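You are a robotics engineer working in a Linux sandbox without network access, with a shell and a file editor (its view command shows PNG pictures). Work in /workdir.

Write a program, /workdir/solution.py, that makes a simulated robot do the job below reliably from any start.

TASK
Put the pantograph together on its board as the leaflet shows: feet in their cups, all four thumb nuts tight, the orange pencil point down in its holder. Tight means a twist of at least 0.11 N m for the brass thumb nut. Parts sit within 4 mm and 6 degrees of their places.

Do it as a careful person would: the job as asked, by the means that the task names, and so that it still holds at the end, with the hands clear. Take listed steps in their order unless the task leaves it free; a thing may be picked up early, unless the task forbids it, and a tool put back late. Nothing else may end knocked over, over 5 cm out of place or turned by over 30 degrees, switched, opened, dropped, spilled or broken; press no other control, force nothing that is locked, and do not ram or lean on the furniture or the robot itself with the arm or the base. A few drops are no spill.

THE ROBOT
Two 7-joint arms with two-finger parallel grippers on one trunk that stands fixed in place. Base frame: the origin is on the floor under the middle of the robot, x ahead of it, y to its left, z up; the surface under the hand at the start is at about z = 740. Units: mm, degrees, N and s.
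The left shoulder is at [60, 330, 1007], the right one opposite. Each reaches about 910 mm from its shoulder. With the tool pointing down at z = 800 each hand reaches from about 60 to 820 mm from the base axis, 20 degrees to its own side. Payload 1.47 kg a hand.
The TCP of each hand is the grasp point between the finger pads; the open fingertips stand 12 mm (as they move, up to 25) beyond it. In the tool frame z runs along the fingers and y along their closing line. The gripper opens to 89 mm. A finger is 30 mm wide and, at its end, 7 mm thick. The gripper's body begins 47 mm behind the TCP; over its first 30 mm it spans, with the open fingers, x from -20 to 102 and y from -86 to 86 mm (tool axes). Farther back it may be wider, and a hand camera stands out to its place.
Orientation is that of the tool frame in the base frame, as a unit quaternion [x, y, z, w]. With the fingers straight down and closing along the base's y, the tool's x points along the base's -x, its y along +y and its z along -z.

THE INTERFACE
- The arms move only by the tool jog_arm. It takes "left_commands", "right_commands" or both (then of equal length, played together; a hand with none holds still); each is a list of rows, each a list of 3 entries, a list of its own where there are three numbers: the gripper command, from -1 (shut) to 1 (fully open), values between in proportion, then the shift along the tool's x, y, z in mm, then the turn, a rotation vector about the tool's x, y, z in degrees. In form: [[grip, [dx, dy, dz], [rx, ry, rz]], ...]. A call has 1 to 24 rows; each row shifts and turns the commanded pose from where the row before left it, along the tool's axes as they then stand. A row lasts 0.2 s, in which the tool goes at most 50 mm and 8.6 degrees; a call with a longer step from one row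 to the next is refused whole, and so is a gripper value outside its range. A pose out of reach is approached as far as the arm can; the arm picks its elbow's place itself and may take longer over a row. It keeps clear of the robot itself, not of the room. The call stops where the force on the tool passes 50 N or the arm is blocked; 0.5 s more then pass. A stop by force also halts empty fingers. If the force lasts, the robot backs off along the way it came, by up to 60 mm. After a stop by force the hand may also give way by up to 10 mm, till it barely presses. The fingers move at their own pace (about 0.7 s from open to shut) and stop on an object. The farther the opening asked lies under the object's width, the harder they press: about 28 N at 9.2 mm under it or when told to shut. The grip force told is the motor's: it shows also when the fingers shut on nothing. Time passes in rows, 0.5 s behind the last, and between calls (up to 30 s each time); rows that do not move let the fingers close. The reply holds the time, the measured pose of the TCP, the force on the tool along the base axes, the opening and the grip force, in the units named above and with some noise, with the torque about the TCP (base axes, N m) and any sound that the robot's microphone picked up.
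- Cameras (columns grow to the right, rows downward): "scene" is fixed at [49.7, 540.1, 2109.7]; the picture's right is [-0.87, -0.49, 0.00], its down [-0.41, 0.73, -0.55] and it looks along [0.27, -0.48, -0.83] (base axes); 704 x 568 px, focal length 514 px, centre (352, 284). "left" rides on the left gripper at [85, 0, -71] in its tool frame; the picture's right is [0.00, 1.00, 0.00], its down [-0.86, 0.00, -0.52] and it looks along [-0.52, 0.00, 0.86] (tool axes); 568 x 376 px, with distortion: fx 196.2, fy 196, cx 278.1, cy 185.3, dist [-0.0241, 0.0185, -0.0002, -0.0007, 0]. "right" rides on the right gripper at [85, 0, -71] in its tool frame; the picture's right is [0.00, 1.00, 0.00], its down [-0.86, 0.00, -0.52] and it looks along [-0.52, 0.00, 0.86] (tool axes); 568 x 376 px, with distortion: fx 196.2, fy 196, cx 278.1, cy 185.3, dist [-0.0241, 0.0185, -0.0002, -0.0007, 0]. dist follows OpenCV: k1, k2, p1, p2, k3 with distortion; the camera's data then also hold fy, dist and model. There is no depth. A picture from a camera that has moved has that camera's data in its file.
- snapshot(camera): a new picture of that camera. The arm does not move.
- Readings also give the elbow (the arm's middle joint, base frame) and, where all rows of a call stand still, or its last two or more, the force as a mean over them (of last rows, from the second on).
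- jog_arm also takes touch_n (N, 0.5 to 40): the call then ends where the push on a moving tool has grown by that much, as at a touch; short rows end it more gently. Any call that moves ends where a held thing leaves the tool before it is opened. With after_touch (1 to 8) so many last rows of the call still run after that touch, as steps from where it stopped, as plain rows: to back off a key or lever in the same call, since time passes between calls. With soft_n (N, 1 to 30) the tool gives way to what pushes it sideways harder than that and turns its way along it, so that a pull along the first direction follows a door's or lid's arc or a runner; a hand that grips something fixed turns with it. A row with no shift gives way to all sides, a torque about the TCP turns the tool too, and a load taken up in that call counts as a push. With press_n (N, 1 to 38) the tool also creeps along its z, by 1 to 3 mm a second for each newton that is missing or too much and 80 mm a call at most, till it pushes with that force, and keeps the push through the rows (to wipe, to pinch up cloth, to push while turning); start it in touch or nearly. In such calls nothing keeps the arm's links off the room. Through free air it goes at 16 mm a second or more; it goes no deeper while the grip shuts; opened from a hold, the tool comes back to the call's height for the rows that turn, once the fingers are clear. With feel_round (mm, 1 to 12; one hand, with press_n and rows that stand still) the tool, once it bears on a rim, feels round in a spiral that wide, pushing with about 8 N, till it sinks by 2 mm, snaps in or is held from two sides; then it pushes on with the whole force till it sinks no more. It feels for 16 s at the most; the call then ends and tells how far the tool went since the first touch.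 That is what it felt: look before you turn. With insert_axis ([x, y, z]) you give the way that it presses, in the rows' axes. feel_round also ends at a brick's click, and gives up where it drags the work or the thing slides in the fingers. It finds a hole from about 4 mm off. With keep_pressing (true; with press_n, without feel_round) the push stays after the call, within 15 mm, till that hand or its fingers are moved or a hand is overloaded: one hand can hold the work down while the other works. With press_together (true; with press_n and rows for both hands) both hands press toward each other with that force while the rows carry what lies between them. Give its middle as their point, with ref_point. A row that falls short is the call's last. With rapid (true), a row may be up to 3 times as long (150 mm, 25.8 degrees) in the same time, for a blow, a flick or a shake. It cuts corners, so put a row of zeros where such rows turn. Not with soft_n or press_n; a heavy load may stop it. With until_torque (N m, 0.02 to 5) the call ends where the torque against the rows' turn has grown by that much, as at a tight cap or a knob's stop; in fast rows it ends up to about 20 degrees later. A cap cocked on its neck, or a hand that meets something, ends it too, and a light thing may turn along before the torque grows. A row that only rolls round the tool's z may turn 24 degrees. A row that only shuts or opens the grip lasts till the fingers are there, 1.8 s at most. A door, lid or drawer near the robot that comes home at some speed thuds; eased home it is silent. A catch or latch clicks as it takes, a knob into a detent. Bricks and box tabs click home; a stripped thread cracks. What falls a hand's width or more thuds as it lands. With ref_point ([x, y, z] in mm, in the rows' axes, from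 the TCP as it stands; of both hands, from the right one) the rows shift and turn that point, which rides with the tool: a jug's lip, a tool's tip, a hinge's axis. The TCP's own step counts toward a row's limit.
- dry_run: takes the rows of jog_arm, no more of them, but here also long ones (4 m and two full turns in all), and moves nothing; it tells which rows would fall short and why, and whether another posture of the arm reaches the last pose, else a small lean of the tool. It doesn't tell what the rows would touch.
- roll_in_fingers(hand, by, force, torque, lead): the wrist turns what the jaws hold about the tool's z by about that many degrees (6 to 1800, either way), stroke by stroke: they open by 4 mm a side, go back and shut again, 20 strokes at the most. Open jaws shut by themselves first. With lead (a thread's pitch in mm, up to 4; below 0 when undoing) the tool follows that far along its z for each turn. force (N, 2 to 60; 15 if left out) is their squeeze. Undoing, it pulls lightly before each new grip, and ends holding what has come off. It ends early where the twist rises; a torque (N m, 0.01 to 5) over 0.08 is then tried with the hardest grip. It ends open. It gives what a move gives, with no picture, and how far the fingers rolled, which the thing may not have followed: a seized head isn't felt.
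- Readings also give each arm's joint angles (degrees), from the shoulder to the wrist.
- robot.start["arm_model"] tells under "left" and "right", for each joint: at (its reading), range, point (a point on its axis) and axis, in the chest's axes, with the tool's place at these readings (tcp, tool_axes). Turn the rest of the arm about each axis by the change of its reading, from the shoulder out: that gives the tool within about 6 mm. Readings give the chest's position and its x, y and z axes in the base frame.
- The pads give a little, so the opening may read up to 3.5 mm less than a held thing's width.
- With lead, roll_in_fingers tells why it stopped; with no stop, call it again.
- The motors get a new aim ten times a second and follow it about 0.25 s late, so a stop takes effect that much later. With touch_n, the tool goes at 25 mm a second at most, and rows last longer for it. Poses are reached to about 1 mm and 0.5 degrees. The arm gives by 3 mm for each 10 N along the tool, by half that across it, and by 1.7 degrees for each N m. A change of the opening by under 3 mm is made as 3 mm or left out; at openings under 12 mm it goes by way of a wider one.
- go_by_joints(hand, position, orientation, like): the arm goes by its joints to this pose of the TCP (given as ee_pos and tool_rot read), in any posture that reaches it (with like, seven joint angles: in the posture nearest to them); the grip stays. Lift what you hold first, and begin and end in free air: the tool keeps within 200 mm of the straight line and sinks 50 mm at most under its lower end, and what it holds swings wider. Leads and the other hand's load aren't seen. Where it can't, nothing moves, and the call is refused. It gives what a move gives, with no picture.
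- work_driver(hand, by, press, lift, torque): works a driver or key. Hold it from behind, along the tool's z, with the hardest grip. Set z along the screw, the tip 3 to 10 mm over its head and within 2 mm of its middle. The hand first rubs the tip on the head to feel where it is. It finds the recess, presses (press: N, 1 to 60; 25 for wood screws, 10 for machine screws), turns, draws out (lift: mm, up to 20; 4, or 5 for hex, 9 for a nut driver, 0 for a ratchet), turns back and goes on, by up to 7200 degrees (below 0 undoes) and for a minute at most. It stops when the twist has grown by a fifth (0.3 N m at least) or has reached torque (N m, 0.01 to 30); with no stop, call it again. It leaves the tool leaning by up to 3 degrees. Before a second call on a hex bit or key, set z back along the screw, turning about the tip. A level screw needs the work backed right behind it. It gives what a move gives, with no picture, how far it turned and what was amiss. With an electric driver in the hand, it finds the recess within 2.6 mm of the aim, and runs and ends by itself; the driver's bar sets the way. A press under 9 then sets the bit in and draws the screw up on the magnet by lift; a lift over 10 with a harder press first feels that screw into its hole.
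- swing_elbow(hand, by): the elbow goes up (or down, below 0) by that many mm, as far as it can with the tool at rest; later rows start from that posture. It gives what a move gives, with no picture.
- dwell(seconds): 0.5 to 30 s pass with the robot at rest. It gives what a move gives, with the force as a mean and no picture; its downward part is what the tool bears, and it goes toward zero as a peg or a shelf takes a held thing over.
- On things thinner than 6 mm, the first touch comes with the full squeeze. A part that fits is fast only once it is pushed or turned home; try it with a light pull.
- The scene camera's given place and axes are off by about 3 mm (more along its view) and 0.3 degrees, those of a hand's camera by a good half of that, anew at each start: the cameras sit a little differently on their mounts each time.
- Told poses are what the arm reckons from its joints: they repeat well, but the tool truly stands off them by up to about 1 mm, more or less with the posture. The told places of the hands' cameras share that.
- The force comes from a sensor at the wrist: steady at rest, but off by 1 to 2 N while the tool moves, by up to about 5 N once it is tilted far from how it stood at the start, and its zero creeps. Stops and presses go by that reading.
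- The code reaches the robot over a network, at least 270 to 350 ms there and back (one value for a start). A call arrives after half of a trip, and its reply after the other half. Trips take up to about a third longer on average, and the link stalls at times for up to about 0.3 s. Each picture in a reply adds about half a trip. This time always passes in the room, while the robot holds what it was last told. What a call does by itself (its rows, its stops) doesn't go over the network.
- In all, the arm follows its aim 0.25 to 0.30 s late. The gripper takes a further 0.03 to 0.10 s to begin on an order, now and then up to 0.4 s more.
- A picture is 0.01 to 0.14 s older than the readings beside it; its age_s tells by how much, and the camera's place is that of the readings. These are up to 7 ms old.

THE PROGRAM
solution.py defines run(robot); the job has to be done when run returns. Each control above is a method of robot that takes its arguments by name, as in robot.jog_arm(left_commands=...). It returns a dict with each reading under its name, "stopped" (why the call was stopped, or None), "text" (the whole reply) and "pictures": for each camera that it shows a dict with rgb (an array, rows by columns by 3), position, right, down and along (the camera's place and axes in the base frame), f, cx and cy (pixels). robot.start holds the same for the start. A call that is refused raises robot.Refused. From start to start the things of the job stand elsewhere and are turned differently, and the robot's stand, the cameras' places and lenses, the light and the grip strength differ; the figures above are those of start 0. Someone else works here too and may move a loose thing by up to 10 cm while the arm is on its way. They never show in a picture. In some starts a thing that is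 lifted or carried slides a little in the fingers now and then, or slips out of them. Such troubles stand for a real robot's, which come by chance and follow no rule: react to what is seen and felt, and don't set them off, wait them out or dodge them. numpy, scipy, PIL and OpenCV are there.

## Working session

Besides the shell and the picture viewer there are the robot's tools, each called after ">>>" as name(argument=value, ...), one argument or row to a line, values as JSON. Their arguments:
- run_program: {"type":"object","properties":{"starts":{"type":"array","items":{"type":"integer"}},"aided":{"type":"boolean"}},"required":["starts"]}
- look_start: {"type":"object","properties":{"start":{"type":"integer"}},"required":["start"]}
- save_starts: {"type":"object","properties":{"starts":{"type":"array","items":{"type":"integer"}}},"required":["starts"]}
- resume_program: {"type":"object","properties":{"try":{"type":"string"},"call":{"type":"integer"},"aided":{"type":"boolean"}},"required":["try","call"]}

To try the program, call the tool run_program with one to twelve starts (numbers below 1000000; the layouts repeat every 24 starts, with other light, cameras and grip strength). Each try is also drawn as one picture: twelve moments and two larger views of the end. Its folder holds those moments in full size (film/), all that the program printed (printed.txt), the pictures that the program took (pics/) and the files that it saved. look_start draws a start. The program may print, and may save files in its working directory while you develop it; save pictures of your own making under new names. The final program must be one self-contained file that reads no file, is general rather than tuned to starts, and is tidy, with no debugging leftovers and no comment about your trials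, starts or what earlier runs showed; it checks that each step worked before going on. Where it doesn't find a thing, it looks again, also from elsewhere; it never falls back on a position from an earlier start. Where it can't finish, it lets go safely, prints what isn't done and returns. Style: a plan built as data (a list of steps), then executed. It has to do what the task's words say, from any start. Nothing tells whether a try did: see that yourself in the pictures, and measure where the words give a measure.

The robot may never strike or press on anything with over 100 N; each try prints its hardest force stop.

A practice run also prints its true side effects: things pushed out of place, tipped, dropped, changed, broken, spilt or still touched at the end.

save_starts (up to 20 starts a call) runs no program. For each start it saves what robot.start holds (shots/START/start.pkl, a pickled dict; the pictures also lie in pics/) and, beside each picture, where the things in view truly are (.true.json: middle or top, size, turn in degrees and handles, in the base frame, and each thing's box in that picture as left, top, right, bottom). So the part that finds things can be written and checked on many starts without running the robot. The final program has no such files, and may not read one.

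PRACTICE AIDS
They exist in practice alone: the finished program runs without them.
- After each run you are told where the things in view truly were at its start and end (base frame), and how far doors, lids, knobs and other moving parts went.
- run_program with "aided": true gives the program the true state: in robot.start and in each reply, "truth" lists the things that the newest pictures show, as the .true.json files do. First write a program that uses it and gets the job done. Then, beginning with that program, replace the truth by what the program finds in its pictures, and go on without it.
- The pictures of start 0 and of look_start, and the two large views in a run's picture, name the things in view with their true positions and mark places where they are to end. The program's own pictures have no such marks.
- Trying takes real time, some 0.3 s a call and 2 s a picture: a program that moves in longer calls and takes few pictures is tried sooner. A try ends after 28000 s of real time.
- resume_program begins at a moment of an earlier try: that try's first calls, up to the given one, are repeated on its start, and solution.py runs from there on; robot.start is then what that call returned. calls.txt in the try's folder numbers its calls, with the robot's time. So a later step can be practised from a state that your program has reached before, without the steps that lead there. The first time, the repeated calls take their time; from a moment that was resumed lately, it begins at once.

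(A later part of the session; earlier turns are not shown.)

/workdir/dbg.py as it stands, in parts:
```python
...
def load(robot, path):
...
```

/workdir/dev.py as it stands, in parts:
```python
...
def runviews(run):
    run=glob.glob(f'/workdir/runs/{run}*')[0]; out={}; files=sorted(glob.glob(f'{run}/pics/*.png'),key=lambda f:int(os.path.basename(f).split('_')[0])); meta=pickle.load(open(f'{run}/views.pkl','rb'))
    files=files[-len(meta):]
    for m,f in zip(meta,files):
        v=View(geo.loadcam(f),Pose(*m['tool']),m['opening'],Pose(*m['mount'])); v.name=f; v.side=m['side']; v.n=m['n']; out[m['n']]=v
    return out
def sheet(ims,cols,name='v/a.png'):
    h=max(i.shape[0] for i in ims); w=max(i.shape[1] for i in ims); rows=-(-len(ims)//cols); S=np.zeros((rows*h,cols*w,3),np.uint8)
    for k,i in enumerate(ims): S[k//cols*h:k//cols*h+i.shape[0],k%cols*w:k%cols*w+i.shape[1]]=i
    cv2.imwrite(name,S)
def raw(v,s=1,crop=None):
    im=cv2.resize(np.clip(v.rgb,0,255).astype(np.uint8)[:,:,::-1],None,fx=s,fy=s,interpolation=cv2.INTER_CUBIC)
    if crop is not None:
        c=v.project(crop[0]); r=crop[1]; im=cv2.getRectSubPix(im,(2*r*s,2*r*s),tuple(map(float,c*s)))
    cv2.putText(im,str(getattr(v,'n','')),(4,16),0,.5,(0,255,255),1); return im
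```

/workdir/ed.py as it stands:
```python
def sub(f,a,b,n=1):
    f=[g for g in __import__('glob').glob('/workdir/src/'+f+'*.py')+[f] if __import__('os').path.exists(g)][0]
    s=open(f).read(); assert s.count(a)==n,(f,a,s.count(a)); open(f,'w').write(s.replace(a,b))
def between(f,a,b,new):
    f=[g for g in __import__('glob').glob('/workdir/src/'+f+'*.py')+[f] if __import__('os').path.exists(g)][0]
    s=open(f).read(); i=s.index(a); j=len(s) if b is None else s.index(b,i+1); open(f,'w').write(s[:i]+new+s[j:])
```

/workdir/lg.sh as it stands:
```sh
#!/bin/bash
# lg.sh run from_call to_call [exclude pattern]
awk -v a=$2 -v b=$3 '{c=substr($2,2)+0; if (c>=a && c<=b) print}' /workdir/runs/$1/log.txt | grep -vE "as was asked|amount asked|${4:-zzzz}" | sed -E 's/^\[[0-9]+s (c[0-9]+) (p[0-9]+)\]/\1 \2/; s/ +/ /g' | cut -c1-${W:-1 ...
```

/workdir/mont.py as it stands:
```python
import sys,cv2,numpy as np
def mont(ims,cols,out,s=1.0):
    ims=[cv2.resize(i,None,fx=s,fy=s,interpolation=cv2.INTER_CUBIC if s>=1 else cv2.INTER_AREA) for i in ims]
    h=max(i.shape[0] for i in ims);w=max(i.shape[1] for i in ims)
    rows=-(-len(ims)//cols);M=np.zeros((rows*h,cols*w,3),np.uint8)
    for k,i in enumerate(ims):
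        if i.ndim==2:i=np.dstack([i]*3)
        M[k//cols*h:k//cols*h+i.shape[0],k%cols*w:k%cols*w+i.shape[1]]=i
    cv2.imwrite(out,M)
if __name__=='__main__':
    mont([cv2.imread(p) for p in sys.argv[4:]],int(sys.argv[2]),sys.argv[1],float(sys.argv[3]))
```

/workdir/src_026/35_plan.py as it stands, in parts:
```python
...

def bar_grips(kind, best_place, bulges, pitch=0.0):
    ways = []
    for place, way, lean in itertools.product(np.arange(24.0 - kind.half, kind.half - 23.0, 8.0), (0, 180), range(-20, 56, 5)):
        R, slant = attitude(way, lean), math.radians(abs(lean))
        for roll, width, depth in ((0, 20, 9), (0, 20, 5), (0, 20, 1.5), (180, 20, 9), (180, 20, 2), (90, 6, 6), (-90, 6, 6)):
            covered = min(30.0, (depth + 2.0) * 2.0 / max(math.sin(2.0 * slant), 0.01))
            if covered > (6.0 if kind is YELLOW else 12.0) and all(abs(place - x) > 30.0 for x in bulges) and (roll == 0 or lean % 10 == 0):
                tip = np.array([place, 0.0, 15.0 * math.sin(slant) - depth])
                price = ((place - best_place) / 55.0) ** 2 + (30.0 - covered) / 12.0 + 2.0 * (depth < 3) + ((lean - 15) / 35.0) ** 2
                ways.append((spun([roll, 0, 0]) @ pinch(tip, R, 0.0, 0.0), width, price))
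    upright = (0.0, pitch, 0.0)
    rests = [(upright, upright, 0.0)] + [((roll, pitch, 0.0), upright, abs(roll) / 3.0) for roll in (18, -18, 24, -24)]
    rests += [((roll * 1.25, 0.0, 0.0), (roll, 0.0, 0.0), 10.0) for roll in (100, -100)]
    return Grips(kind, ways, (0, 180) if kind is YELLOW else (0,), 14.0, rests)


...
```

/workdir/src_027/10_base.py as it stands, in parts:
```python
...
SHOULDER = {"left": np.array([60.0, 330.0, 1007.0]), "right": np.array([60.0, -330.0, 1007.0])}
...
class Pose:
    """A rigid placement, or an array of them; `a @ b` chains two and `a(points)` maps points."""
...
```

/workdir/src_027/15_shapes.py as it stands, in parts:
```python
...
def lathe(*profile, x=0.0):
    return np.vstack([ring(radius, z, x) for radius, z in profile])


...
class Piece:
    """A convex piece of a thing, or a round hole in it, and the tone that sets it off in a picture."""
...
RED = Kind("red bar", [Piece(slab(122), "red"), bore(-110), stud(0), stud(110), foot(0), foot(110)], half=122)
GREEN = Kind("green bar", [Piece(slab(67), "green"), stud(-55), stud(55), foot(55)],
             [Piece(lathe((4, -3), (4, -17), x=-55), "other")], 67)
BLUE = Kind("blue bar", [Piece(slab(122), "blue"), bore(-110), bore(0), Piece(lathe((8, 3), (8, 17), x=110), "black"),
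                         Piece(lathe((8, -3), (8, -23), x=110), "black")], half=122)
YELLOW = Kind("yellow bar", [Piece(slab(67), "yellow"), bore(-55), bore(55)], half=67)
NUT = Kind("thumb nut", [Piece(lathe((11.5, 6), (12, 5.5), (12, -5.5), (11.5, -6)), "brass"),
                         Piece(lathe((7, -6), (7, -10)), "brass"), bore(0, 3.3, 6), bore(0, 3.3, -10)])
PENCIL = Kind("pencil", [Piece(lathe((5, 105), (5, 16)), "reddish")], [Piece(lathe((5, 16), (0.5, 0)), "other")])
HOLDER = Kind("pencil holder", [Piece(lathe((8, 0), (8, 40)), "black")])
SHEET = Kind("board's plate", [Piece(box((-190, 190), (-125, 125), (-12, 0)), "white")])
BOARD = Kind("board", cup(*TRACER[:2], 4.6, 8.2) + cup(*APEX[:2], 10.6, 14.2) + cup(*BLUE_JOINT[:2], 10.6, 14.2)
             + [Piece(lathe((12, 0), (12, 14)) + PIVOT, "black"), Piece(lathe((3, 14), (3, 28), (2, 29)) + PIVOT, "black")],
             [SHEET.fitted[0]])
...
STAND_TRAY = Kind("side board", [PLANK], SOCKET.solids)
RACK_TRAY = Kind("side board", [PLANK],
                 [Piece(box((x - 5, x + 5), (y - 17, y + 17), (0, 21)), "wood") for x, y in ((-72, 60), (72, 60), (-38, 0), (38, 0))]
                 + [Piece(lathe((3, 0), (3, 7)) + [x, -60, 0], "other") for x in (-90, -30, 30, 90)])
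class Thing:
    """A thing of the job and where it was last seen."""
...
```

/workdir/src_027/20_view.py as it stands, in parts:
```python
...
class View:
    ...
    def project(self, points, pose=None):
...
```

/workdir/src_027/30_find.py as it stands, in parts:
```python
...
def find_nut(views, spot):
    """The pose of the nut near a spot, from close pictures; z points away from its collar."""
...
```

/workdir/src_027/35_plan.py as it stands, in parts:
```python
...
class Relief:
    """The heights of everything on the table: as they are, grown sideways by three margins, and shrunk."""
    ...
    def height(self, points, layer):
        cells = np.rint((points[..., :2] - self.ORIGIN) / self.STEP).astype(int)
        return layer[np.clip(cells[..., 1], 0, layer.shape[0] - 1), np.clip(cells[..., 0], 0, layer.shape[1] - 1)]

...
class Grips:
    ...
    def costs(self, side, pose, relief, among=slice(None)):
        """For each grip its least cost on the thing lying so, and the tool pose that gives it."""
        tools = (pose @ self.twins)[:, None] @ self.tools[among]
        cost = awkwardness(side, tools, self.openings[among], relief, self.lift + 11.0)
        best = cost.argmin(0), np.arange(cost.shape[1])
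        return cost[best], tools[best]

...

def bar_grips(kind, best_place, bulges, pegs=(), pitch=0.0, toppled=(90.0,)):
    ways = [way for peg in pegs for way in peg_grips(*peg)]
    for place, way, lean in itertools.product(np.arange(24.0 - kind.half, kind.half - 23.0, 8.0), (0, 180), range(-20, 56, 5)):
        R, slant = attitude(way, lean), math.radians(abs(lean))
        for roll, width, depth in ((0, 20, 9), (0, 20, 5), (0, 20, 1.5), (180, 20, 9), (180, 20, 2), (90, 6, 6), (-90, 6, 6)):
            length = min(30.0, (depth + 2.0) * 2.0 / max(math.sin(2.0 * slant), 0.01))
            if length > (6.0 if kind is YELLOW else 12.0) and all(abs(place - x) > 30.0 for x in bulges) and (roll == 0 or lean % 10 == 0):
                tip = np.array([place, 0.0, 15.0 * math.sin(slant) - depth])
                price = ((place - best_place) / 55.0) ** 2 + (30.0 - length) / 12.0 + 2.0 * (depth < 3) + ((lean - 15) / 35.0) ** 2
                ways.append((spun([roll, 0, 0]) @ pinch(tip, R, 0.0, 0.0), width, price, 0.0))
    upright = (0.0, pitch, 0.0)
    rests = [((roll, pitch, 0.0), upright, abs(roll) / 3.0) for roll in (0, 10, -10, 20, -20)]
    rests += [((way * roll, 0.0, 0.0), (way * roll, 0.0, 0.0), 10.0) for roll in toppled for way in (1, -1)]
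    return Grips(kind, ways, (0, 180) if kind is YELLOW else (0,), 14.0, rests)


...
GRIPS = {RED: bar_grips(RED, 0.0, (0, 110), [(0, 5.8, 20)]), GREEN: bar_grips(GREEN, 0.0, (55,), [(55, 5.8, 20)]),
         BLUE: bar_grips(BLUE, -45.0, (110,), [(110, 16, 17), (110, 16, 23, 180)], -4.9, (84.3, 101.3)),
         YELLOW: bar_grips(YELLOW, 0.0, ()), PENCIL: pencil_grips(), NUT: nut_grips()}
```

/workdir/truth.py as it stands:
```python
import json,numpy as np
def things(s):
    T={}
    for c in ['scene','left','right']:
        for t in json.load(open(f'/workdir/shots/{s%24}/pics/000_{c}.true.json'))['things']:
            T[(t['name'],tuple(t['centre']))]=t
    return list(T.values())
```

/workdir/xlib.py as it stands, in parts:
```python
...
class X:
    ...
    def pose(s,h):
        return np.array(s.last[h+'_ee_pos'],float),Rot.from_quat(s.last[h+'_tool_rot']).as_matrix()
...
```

View /workdir/v/a.png

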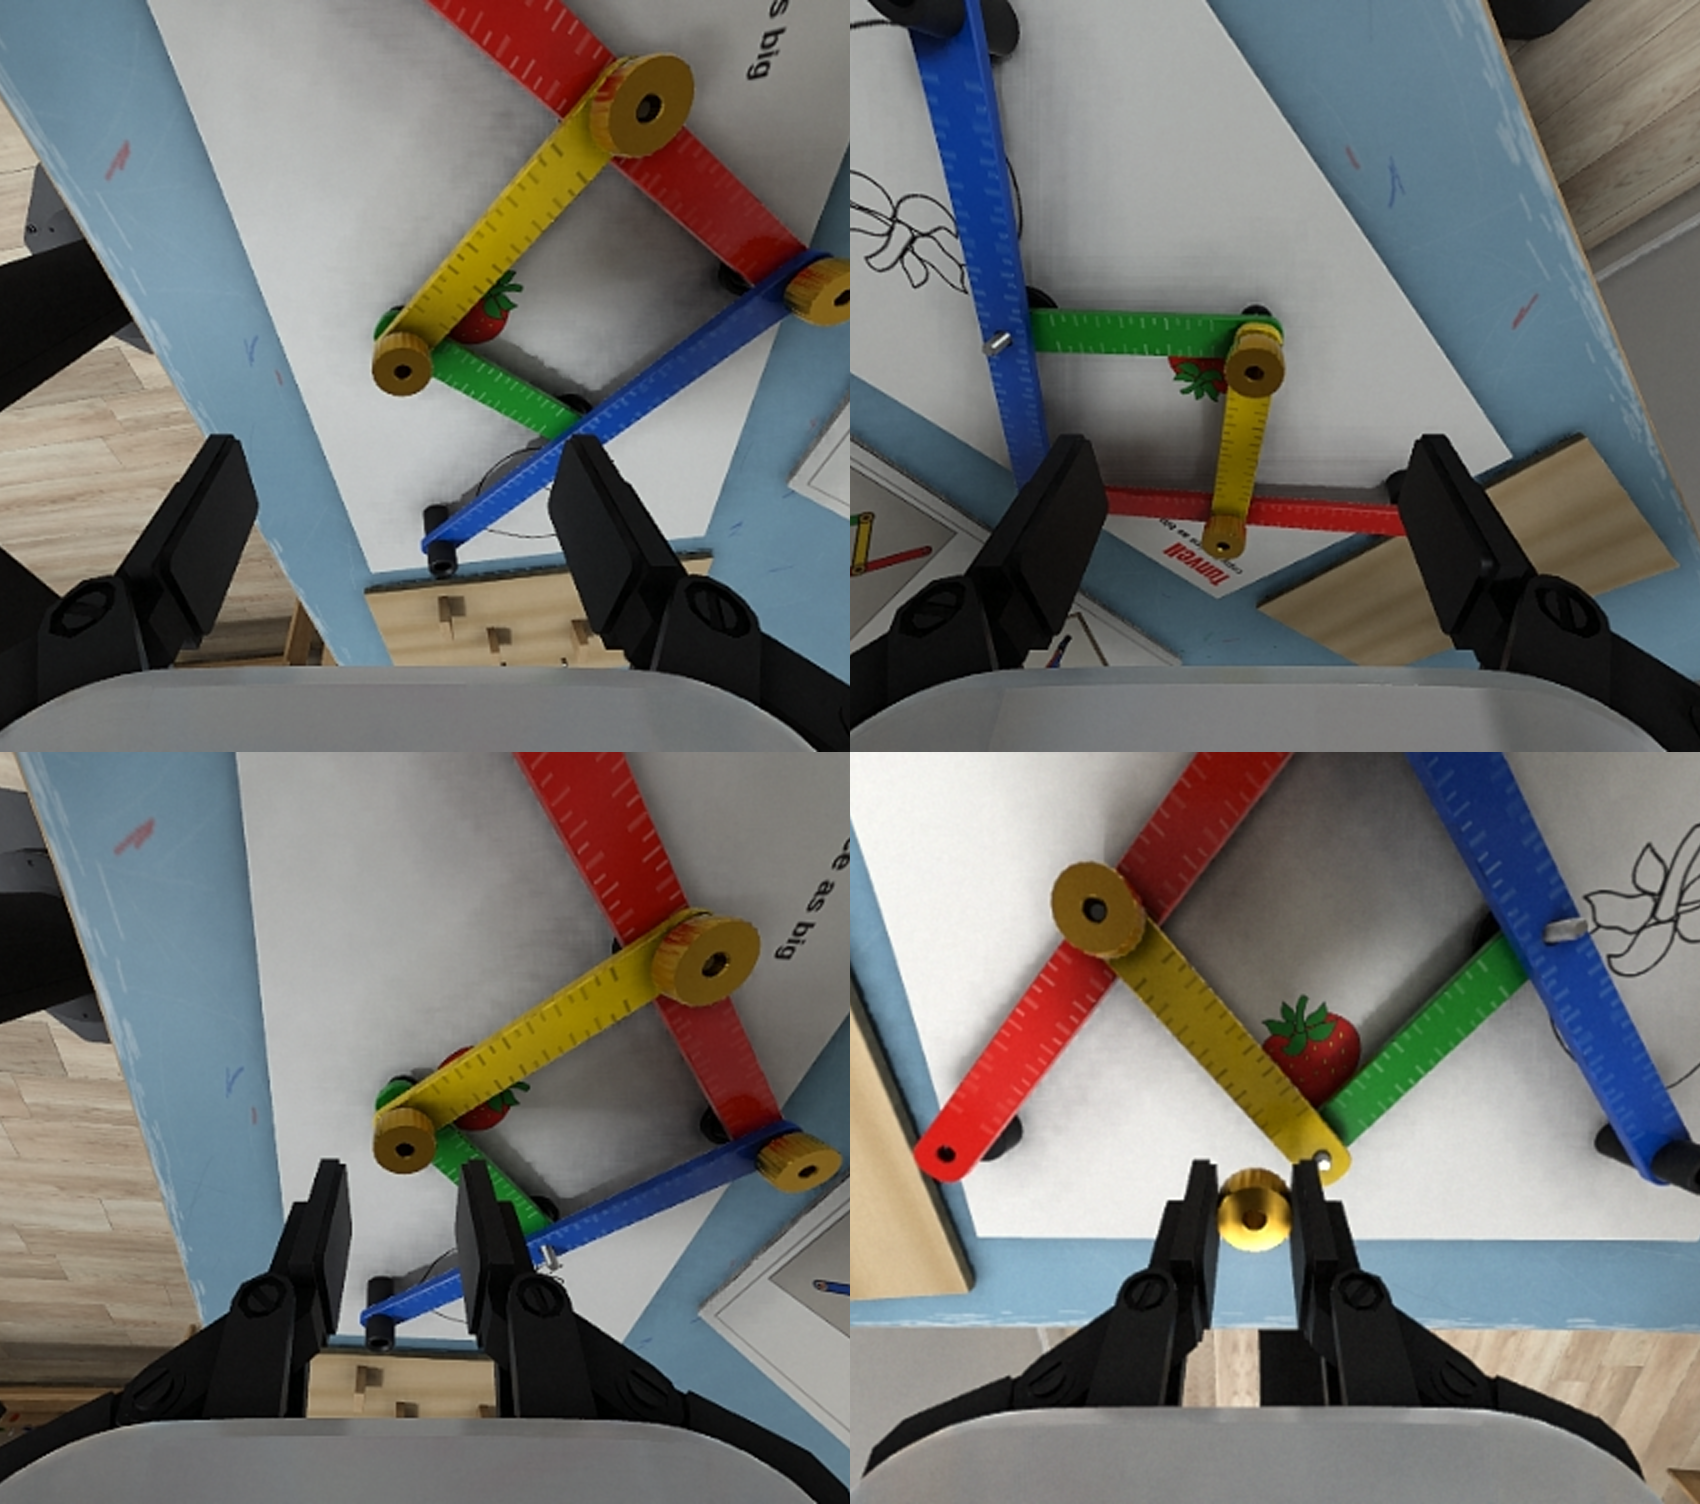

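```bash
cd /workdir
./lg.sh 027_start16 335 420 "twist|late|turn |  fit" | head -30; ./lg.sh 027_start6 175 330 "twist|late|turn " | head -48
```

```text
c339 p75 inspect [-0.06 0.2 0. ] 0.08
c339 p75 check yellow bar 0.65 1.17 1.24 [-54.07 0.27 0.51 55.93 0.7 1.24] [ 0.01 -0.19 0.2 ]
c339 p75 STEP 4 set the yellow bar in its place None 594.00
c340 p75 SAVED s4
c353 p78 nut_spots (. . .) -> ([ 661. -238. 755.] [ 664. -220. 755.])
c353 p78 find_nut (. . .) [ 661. -238. 755.] -> <[ 660.5 -234.8 760.5] y0.0 t0.6>
c353 p78 locate thumb nut -> (. . .)
c353 p78 relay -> (1.58 right 1006 <[614. 20. 762.] y-20.0 t0.0>)
c371 p80 gauge thumb nut <[-7.7 0.4 20.8] y-0.5 t134.8> d [-0.04 0.37 -0.04] [-0. -0.04 -0. ] w 23.60 tool [-15. 45. -0.]
c371 p80 pick thumb nut left 1247 <[ 651.8 -232.4 779.2] y-15.0 t135.0> (. . .) -> None
c372 p80 STOP left stopped in row 6 (left hand): the held thing left the tool; the commanded pose is now the measured one
c372 p80 RETRY set a nut on the red bar's middle stud the left hand did not get to [713. 212. 838.]: stopped in row 6 (left hand): the held thing left the tool; the commanded pose is now the
c374 p80 recover -> None
c387 p83 inspect [0.07 0.28 0. ] 0.04
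c387 p83 nut_on_stud red bar 0.00 0.29 [ 0.34 1.67 10.09]
c396 p86 inspect [-0.03 0.28 0. ] -0.02
c396 p86 nut_on_stud red bar 0.00 0.45 [ 0.07 -0.58 6.35]
c406 p89 nut_spots (. . .) -> ([ 673. -181. 755.])
c416 p92 nut_spots (. . .) -> ([ 673. -178. 755.])
c416 p92 find_nut (. . .) [ 673. -178. 755.] -> <[ 672.5 -178.4 761.9] y0.9 t36.7>
c416 p92 locate thumb nut -> (. . .)
c416 p92 relay -> (inf None None None)
c416 p92 RETRY set a nut on the red bar's middle stud no hand can get a useful grip on the thumb nut
c416 p92 recover -> None
c179 p43 fit gauge blue bar (43) s 0.94 <[42.9 0.1 28.1] y0.0 t90.0> d [ 1.05 -0.34 -0.14] [ 0.01 0.04 -0.6 ]
c179 p43 gauge blue bar <[42.9 0.1 28.1] y0.0 t90.0> d [ 1.09 0.14 -0.15] [0. 0.6 0.04] w 6.00 tool [ 2. 10. -20.]
c179 p43 pick blue bar right 1174 <[ 636.1 -107.9 773. ] y2.7 t158.0> (. . .) -> None
c182 p44 fit gauge blue bar (44) s 0.99 <[41.7 0. 28.5] y0.1 t90.0> d [-1.15 0.65 0.13] [-0.01 0.01 0.35]
c182 p44 gauge blue bar <[41.7 0. 28.5] y0.1 t90.0> d [-1.24 -0.13 0.45] [-0.01 -0.35 0.01] w 6.00 tool [89. 9. 6.]
c186 p44 put_down <[611. 80. 762.3] y90.0 t84.3> -> None
c196 p47 find_bar blue bar (. . .) -> <[610.7 80.9 762.7] y90.1 t90.7>
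c196 p47 locate blue bar -> (. . .)
c196 p47 relay -> (11.50 right 34 <[698.2 20.1 766.3] y-150.0 t4.9>)
c202 p48 fit reach blue bar (48) s 0.89 <[610.7 81.1 762. ] y90.5 t91.4> d [0.15 0.65 0.01] [-0.67 -0.38 -0.29]
c202 p48 fit reach blue bar (48 48 45 46 47) s 0.83 <[610.6 81.3 762.2] y90.1 t90.7> d [0.34 0.52 0.14] [-0. -0.02 -0.05]
c209 p48 pick TROUBLE the fingers did not close on the blue bar as they should
c209 p48 RETRY set the blue bar in its place the fingers did not close on the blue bar as they should
c211 p48 recover -> None
c224 p51 find_bar blue bar (. . .) -> <[610.5 81.6 762.7] y90.1 t90.4>
c224 p51 locate blue bar -> (. . .)
c224 p51 relay -> (11.24 right 33 <[698.2 20.1 766.3] y-150.0 t4.9>)
c231 p52 fit reach blue bar (52) s 0.89 <[610.6 81.9 761.8] y90.4 t91.3> d [ 0.28 0.86 -0.08] [-0.86 -0.29 -0.28]
c231 p52 fit reach blue bar (52 52 49 50 51) s 0.82 <[610.3 82.1 762.1] y90.0 t90.4> d [0.53 0.6 0.19] [ 0. 0.04 -0.07]
c235 p52 pick TROUBLE the fingers did not close on the blue bar as they should
c235 p52 RETRY set the blue bar in its place the fingers did not close on the blue bar as they should
c237 p52 recover -> None
c266 p60 fit board_shift pantograph (53 54 55 56 57 58) s 0.83 <[702.6 126.5 752.1] y-92.3 t0.0> d [-0.47 -0.37 0.03] [ 0. 0. -0.01]
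c266 p60 find_bar blue bar [..] -> <[610.9 81.9 764.6] y90.1 t91.9>
c266 p60 find_bar yellow bar [..] -> <[ 737.6 -225.2 773.2] y176.7 t1.6>
c266 p60 find_pencil [..] -> <[736.8 508.7 748.5] y0.0 t0.8>
c266 p60 nut_spots [..] -> ([ 688. -265. 755.] [ 676. -199. 755.] [ 844. -205. 755.] [ 640. -298. 755.] [ 679. -181. 755.])
c266 p60 review -> None
c279 p63 find_bar blue bar (. . .) -> <[610.4 82.1 762.4] y90.0 t90.9>
c279 p63 locate blue bar -> (. . .)
c279 p63 relay -> (10.95 right 33 <[698.2 20.1 766.3] y-150.0 t4.9>)
c285 p64 fit reach blue bar (64) s 0.87 <[610.7 81.9 762.2] y90.6 t91.5> d [-0.24 0.17 -0.38] [-0.65 -0.54 -0.42]
c285 p64 fit reach blue bar (64 64 61 62 63) s 0.83 <[610.4 82.2 762.5] y90.1 t90.9> d [ 0.11 -0.06 -0.03] [-0. -0.03 -0.05]
c291 p64 pick TROUBLE the fingers did not close on the blue bar as they should
c291 p64 RETRY set the blue bar in its place the fingers did not close on the blue bar as they should
c293 p64 recover -> None
c305 p67 find_bar blue bar (. . .) -> <[610.3 81.4 762.8] y90.0 t90.7>
c305 p67 locate blue bar -> (. . .)
c305 p67 relay -> (11.71 right 33 <[698.2 20.1 766.3] y-150.0 t4.9>)
c311 p68 fit reach blue bar (68) s 0.91 <[610.7 81.9 762.1] y90.6 t91.3> d [ 0.49 0.78 -0.35] [-0.55 -0.57 -0.48]
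c311 p68 fit reach blue bar (68 68 65 66 67) s 0.83 <[610.2 82.1 762.4] y90.0 t90.7> d [0.71 0.42 0.12] [-0. 0.01 -0.07]
c320 p68 pick TROUBLE the fingers did not close on the blue bar as they should
c320 p68 RETRY set the blue bar in its place the fingers did not close on the blue bar as they should
c322 p68 recover -> None
```

```bash
cd /workdir && awk '($1>=205 && $1<=210) || ($1>=233 && $1<=235)|| ($1>=290 && $1<=291)' runs/027_start6/joints.txt | sed -E 's/ +/ /g; s/E \[[^]]*\] //' | cut -c1-170; python3 - <<'EOF'
from dev import *
V=runviews('027_start6'); W=runviews('027_start16')
p=np.array([672.5,-178.4,762])
sheet([raw(V[46],3,([610,180,762],90)),raw(V[47],3,([610,180,762],90)),raw(V[48],3,([610,180,762],90))]+[raw(W[n],3,(p,90)) for n in (90,91,92)],3)
EOF
```

```text
205 r [582. 191. 810.] [-179. -21. 0.] J [ 37. 57. 21. 63. -41. 53. -111.] P [ 606. -21. 48. -120.] w 30.0 F [-0.1 0.1 -0.1] [-0.02 -0.03 0.01]
206 r [583. 192. 810.] [-180. -21. 0.] J [ 37. 58. 20. 62. -41. 54. -111.] P [ 608. -21. 49. -119.] w 30.0 F [-0.1 0.1 -0.1] [-0.02 -0.02 0. ]
207 r [583. 192. 782.] [-180. -21. 0.] J [ 38. 60. 20. 62. -42. 51. -110.] P [ 608. -22. 46. -118.] w 30.0 F [-0.3 0.2 0. ] [-0.04 -0.04 0. ]
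208 r [583. 192. 782.] [-180. -21. 0.] J [ 37. 60. 20. 63. -42. 51. -110.] P [ 608. -22. 46. -118.] w 30.0 F [-0.3 0.2 0. ] [-0.03 -0.05 0.01]
209 r [583. 192. 782.] [-180. -21. 0.] J [ 38. 60. 20. 63. -42. 51. -110.] P [ 608. -22. 46. -118.] w 18.0 F [-0.2 0.1 0.1] [ 0.02 -0.03 0.01]
210 r [583. 192. 782.] [-180. -21. 0.] J [ 38. 60. 20. 63. -42. 51. -110.] P [ 608. -22. 46. -118.] w 30.0 F [-0.3 0. 0.1] [-0.01 -0.03 0.01]
233 r [583. 192. 780.] [180. -20. 0.] J [ 38. 60. 19. 62. -41. 51. -110.] P [ 609. -21. 46. -118.] w 30.0 F [-0.5 0.1 0. ] [-0.02 -0.05 0. ]
234 r [583. 192. 780.] [180. -20. 0.] J [ 38. 60. 19. 62. -41. 51. -110.] P [ 609. -21. 46. -118.] w 30.0 F [-0.3 0.1 0.1] [-0.01 -0.02 0.01]
235 r [583. 192. 780.] [180. -20. -0.] J [ 38. 60. 19. 62. -41. 51. -110.] P [ 608. -21. 46. -118.] w 18.0 F [-0.3 0.1 0.6] [-0.06 -0.04 0. ]
290 r [583. 192. 780.] [180. -21. 0.] J [ 35. 61. 24. 62. -47. 53. -108.] P [ 608. -22. 46. -117.] w 30.0 F [-0.3 -0.1 -0.2] [-0.01 -0.05 0.01]
291 r [583. 192. 780.] [180. -21. 0.] J [ 35. 61. 24. 62. -47. 53. -108.] P [ 607. -22. 46. -117.] w 18.0 F [-0.2 -0.2 0. ] [ 0.02 -0.05 0.01]
```

View /workdir/v/a.png

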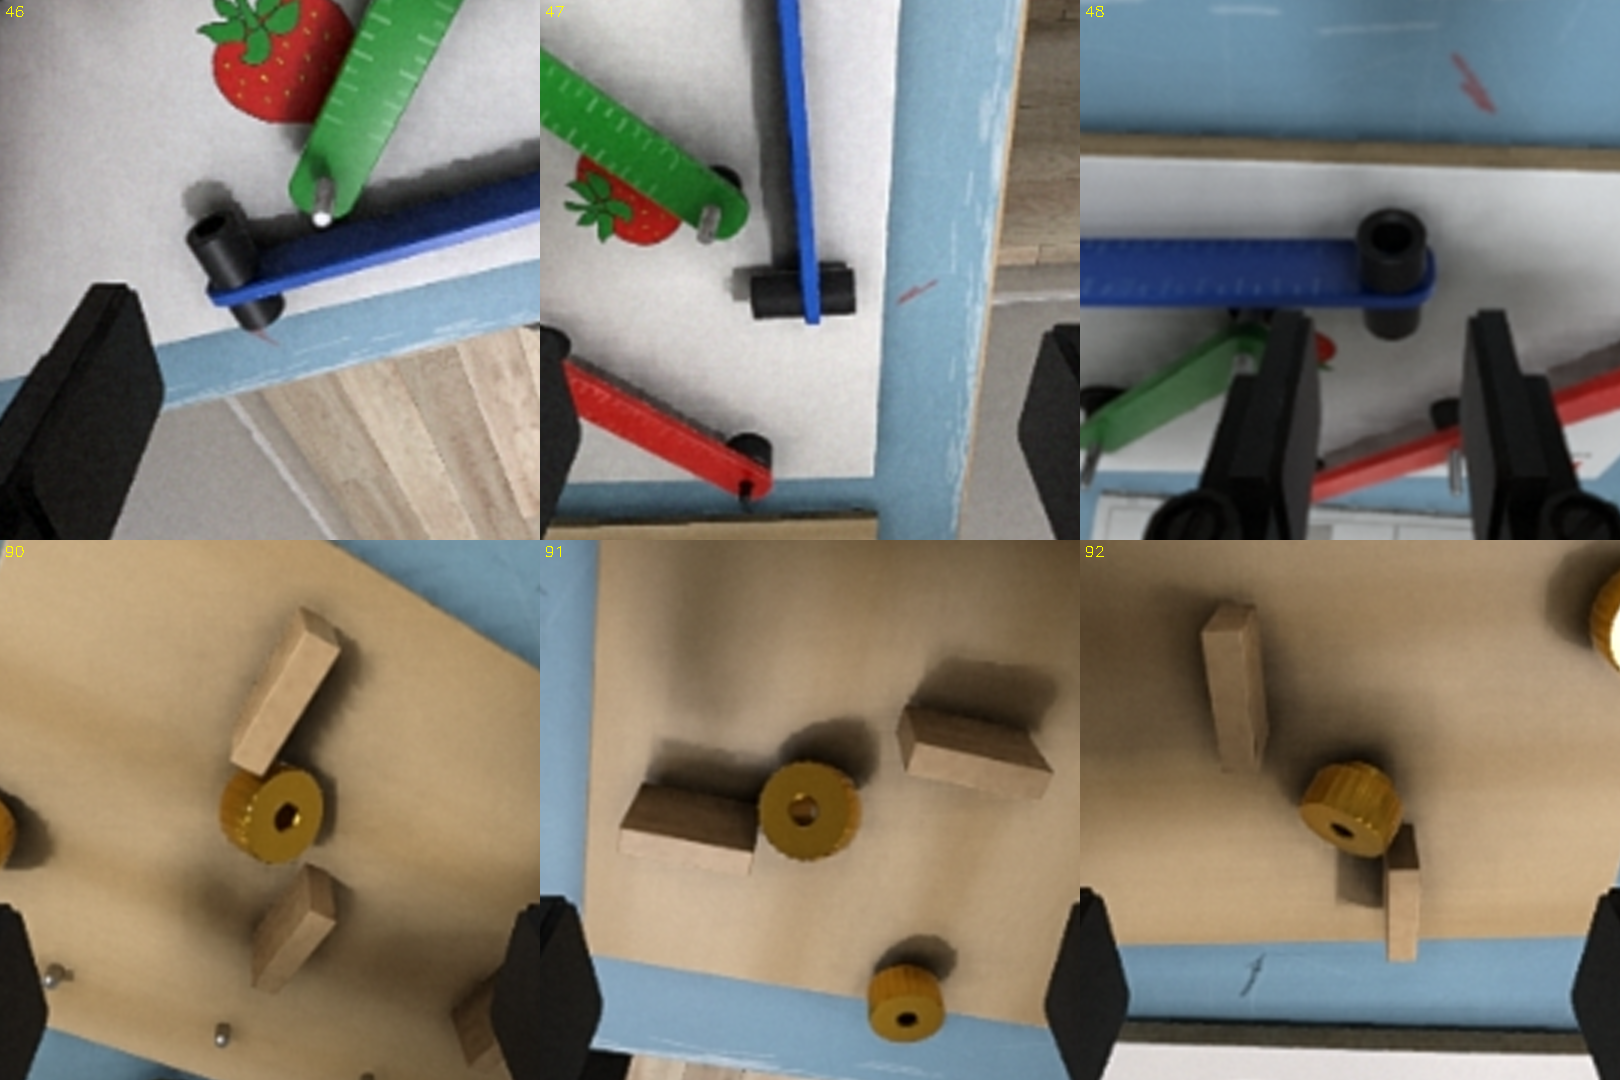

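```bash
cd /workdir && cat > e_tmp.py <<'EOF'
from ed import *
sub('15','Piece(lathe((8, 3), (8, 17), x=110), "black")','Piece(lathe((9, 3), (9, 17), x=110), "black")')
sub('15','Piece(lathe((8, -3), (8, -23), x=110), "black")','Piece(lathe((9, -3), (9, -23), x=110), "black")')
sub('15','lathe((8, 0), (8, 40))','lathe((9, 0), (9, 40))')
sub('35','pitch=0.0, toppled=(90.0,)):','pitch=0.0):')
sub('35','''[((way * roll, 0.0, 0.0), (way * roll, 0.0, 0.0), 10.0) for roll in toppled for way in (1, -1)]''','''[((roll, 0.0, 0.0), (roll, 0.0, 0.0), 10.0) for roll in (90, -90)]''')
sub('35','[(110, 16, 17), (110, 16, 23, 180)], -4.9, (84.3, 101.3)),','[(110, 18, 17), (110, 18, 23, 180)], -4.9),')
EOF
python3 e_tmp.py; cat >> dev.py <<'EOF'
def state(run,name):
    st=pickle.load(open(glob.glob(f'/workdir/runs/{run}/{name}.pkl')[0],'rb')); Q=lambda p: None if p is None else Pose(*p)
    S={k.name.split()[0]:Thing(k,Q(st['parts'][k.name])) for k in (RED,GREEN,BLUE,YELLOW,PENCIL)}
    S['board']=Thing(BOARD,Q(st['board'])); S['lt']=Thing(STAND_TRAY,Q(st['trays'][0])); S['rt']=Thing(RACK_TRAY,Q(st['trays'][1]))
    for i,p in enumerate(st['nuts']): S[f'n{i}']=Thing(NUT,Q(p))
    return {k:t for k,t in S.items() if t.pose},st['backdrop']
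EOF
cat > t19.py <<'EOF'
from dev import *
S,back=state('027_start16','s4'); W=runviews('027_start16'); vs=[W[n] for n in (90,91,92)]
print({k:t.pose.p.round() for k,t in S.items() if k[0]=='n'})
p=find_nut(vs,np.array([673,-178,755.])); print(p.p,p.R[:,2])
rel=Relief([t for k,t in S.items() if not (k[0]=='n' and np.linalg.norm(t.pose.p[:2]-[661,-235])<10)],back); G=GRIPS[NUT]
for side in SHOULDER:
    print(side,np.isfinite(G.costs(side,p,rel)[0]).sum(),np.isfinite(G.costs(side,p,None)[0]).sum())
ims=[]
for v in vs:
    im=raw(v,3)
    for pc in RACK_TRAY.solids:
        for q in v.project(S['rt'].pose(pc.points)): cv2.circle(im,tuple(((q+.5)*3).astype(int).tolist()),2,(255,0,255),-1)
    ims.append(cv2.getRectSubPix(im,(560,560),tuple(map(float,v.project(p.p)*3))))
sheet(ims,3)
EOF
python3 t19.py
```

```text
{'n0': array([ 661., -235.,  755.]), 'n1': array([ 607., -223.,  755.]), 'n2': array([ 841., -331.,  755.]), 'n3': array([ 703., -328.,  755.])}
[ 672.52 -178.42  761.91] [0.41 0.44 0.8 ]
left 0 686
right 0 962
```

View /workdir/v/a.png

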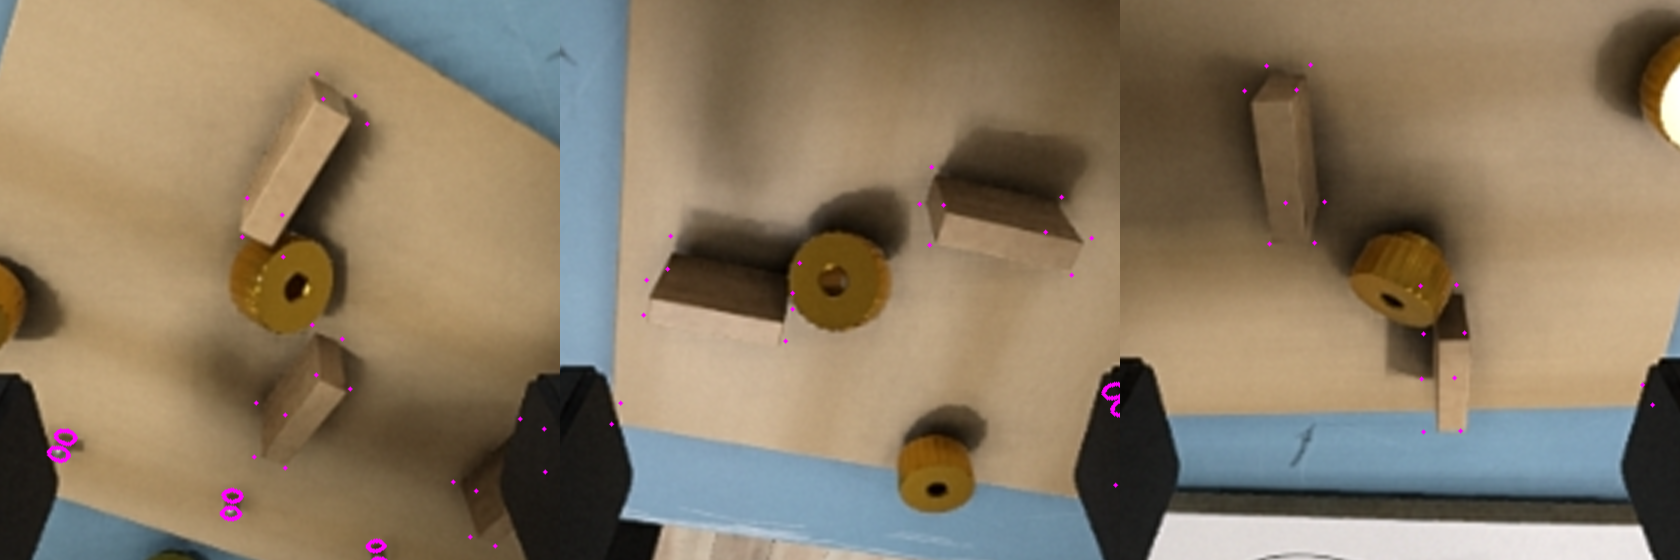

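```bash
cd /workdir && W=150 ./lg.sh 027_start19 1049 1335 "twist|late|turn |  fit|gauge|inspect|locate" | head -60; W=170 ./lg.sh 027_start21 150 172 "twist" | head -12;  awk '($1>=165 && $1<=167)' runs/027_start21/joints.txt | sed -E 's/ +/ /g; s/E \[[^]]*\] //' | cut -c1-170
```

```text
c1049 p141 STOP right stopped in row 14 (right hand): the held thing left the tool; the commanded pose is now the measured one
c1049 p141 RETRY set a nut on the green bar's foot stud the right hand did not get to [605. -36. 837.]: stopped in row 14 (right hand): the held thing
c1051 p141 recover -> None
c1079 p149 find_pencil [..] -> <[715.2 414.1 748.1] y0.0 t0.7>
c1079 p149 nut_spots [..] -> ([ 688. -265. 755.])
c1079 p149 review -> None
c1090 p152 nut_on_stud green bar 55.00 0.21 [ 1.33 0.84 13.81]
c1099 p155 nut_on_stud green bar 55.00 0.30 [ 1.29 1.24 14.01]
c1108 p158 nut_spots (. . .) -> ()
c1108 p158 RETRY set a nut on the green bar's foot stud the thumb nut is not to be found
c1108 p158 recover -> None
c1118 p161 nut_on_stud green bar 55.00 0.21 [ 1.6 0.76 13.81]
c1127 p164 nut_on_stud green bar 55.00 0.30 [ 1.38 1.21 13.51]
c1136 p167 nut_spots (. . .) -> ([ 691. -265. 755.])
c1136 p167 find_nut (. . .) [ 691. -265. 755.] -> <[ 688.5 -265.1 756. ] y0.0 t178.2>
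c1136 p167 relay -> (23.64 right 1936 <[553. -78.3 764.7] y-60.0 t99.0>)
c1153 p169 pick thumb nut right 1936 <[ 684.5 -258. 777. ] y120.0 t170.0> (. . .) -> None
c1154 p169 STOP right stopped in row 5 (right hand): the held thing left the tool; the commanded pose is now the measured one
c1154 p169 put_down TROUBLE the right hand did not get to [563. -96. 791.]: stopped in row 5 (right hand): the held thing left the tool; the commanded
c1154 p169 RETRY set a nut on the green bar's foot stud the right hand did not get to [563. -96. 791.]: stopped in row 5 (right hand): the held thing 
c1156 p169 recover -> None
c1166 p172 nut_on_stud green bar 55.00 0.21 [ 1.59 0.96 13.55]
c1175 p175 nut_on_stud green bar 55.00 0.30 [ 1.1 1.08 13.69]
c1184 p178 nut_spots (. . .) -> ([ 628. -166. 755.])
c1184 p178 find_nut (. . .) [ 628. -166. 755.] -> <[ 625.7 -165.5 754.5] y-18.1 t86.5>
c1184 p178 relay -> (7.74 right 1323 <[554. -80. 762.] y120.0 t0.0>)
c1196 p180 pick thumb nut right 1323 <[ 619.3 -184.6 770.3] y-107.8 t153.5> (. . .) -> None
c1202 p180 STOP right stopped in row 7 (right hand): the held thing left the tool; the commanded pose is now the measured one
c1202 p180 put_down TROUBLE the right hand did not get to [562. -93. 797.]: stopped in row 7 (right hand): the held thing left the tool; the commanded
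c1202 p180 RETRY set a nut on the green bar's foot stud the right hand did not get to [562. -93. 797.]: stopped in row 7 (right hand): the held thing 
c1204 p180 recover -> None
c1233 p188 find_pencil [..] -> <[715.3 414.5 748. ] y0.0 t0.8>
c1233 p188 nut_spots [..] -> ()
c1233 p188 review -> None
c1244 p191 nut_on_stud green bar 55.00 0.21 [ 1.41 0.86 13.81]
c1253 p194 nut_on_stud green bar 55.00 0.30 [ 1.1 1.09 13.32]
c1264 p197 nut_spots (. . .) -> ([ 565. -103. 755.])
c1264 p197 find_nut (. . .) [ 565. -103. 755.] -> <[ 565.8 -103.9 764.8] y1.1 t36.6>
c1264 p197 relay -> (3.32 left 914 <[637.9 39.7 763. ] y80.0 t10.0>)
c1282 p199 pick thumb nut left 914 <[ 566.4 -103.4 784.6] y52.2 t158.4> (. . .) -> None
c1289 p200 put_down <[637.9 39.7 763. ] y80.0 t10.0> -> None
c1301 p203 nut_spots (. . .) -> ([640. 41. 755.])
c1301 p203 find_nut (. . .) [640. 41. 755.] -> <[638.8 40.4 762.1] y-0.0 t0.5>
c1318 p205 pick thumb nut right 1034 <[637.1 40.3 780. ] y0.0 t175.0> (. . .) -> None
c1324 p207 shift [ 0.25 0.06 -0. ]
c1332 p207 feel 0.01 [ 0.3 0.2 -0.1] [-0.14 0.54 -0.83]
c152 p36 find_bar green bar (. . .) -> <[638.5 99.5 757.7] y49.9 t0.8>
c152 p36 locate green bar -> (. . .)
c158 p37 fit reach green bar (37) s 0.92 <[638.3 98.3 757.4] y49.9 t0.2> d [-1.02 -0.63 -0.37] [-0.22 -0.09 -0.01]
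c158 p37 fit reach green bar (37 37 34 35 36) s 0.79 <[638.5 98.8 758.4] y49.9 t0.1> d [-0.55 -0.44 0.71] [ 0. -0.15 -0.07]
c167 p37 pick TROUBLE the fingers did not close on the green bar as they should
c167 p37 RETRY set the green bar in its place the fingers did not close on the green bar as they should
c169 p37 recover -> None
165 r [634. 93. 776.] [50. 10. 0.] J [ 32. 54. 6. 70. -2. 45. -13.] P [595. 4. 45. -16.] w 34.0 F [-0.6 0.5 -0.4] [-0.06 -0.1 -0.01]
166 r [634. 93. 776.] [50. 10. -0.] J [ 33. 54. 5. 70. -3. 46. -13.] P [596. 3. 46. -16.] w 34.0 F [-0.6 0.6 -0.4] [-0.08 -0.1 -0.01]
167 r [634. 93. 776.] [50. 10. -0.] J [ 33. 54. 5. 70. -3. 46. -13.] P [596. 3. 46. -16.] w 0.0 F [-0.7 0.6 -0.5] [-0.08 -0.11 -0.01]
```

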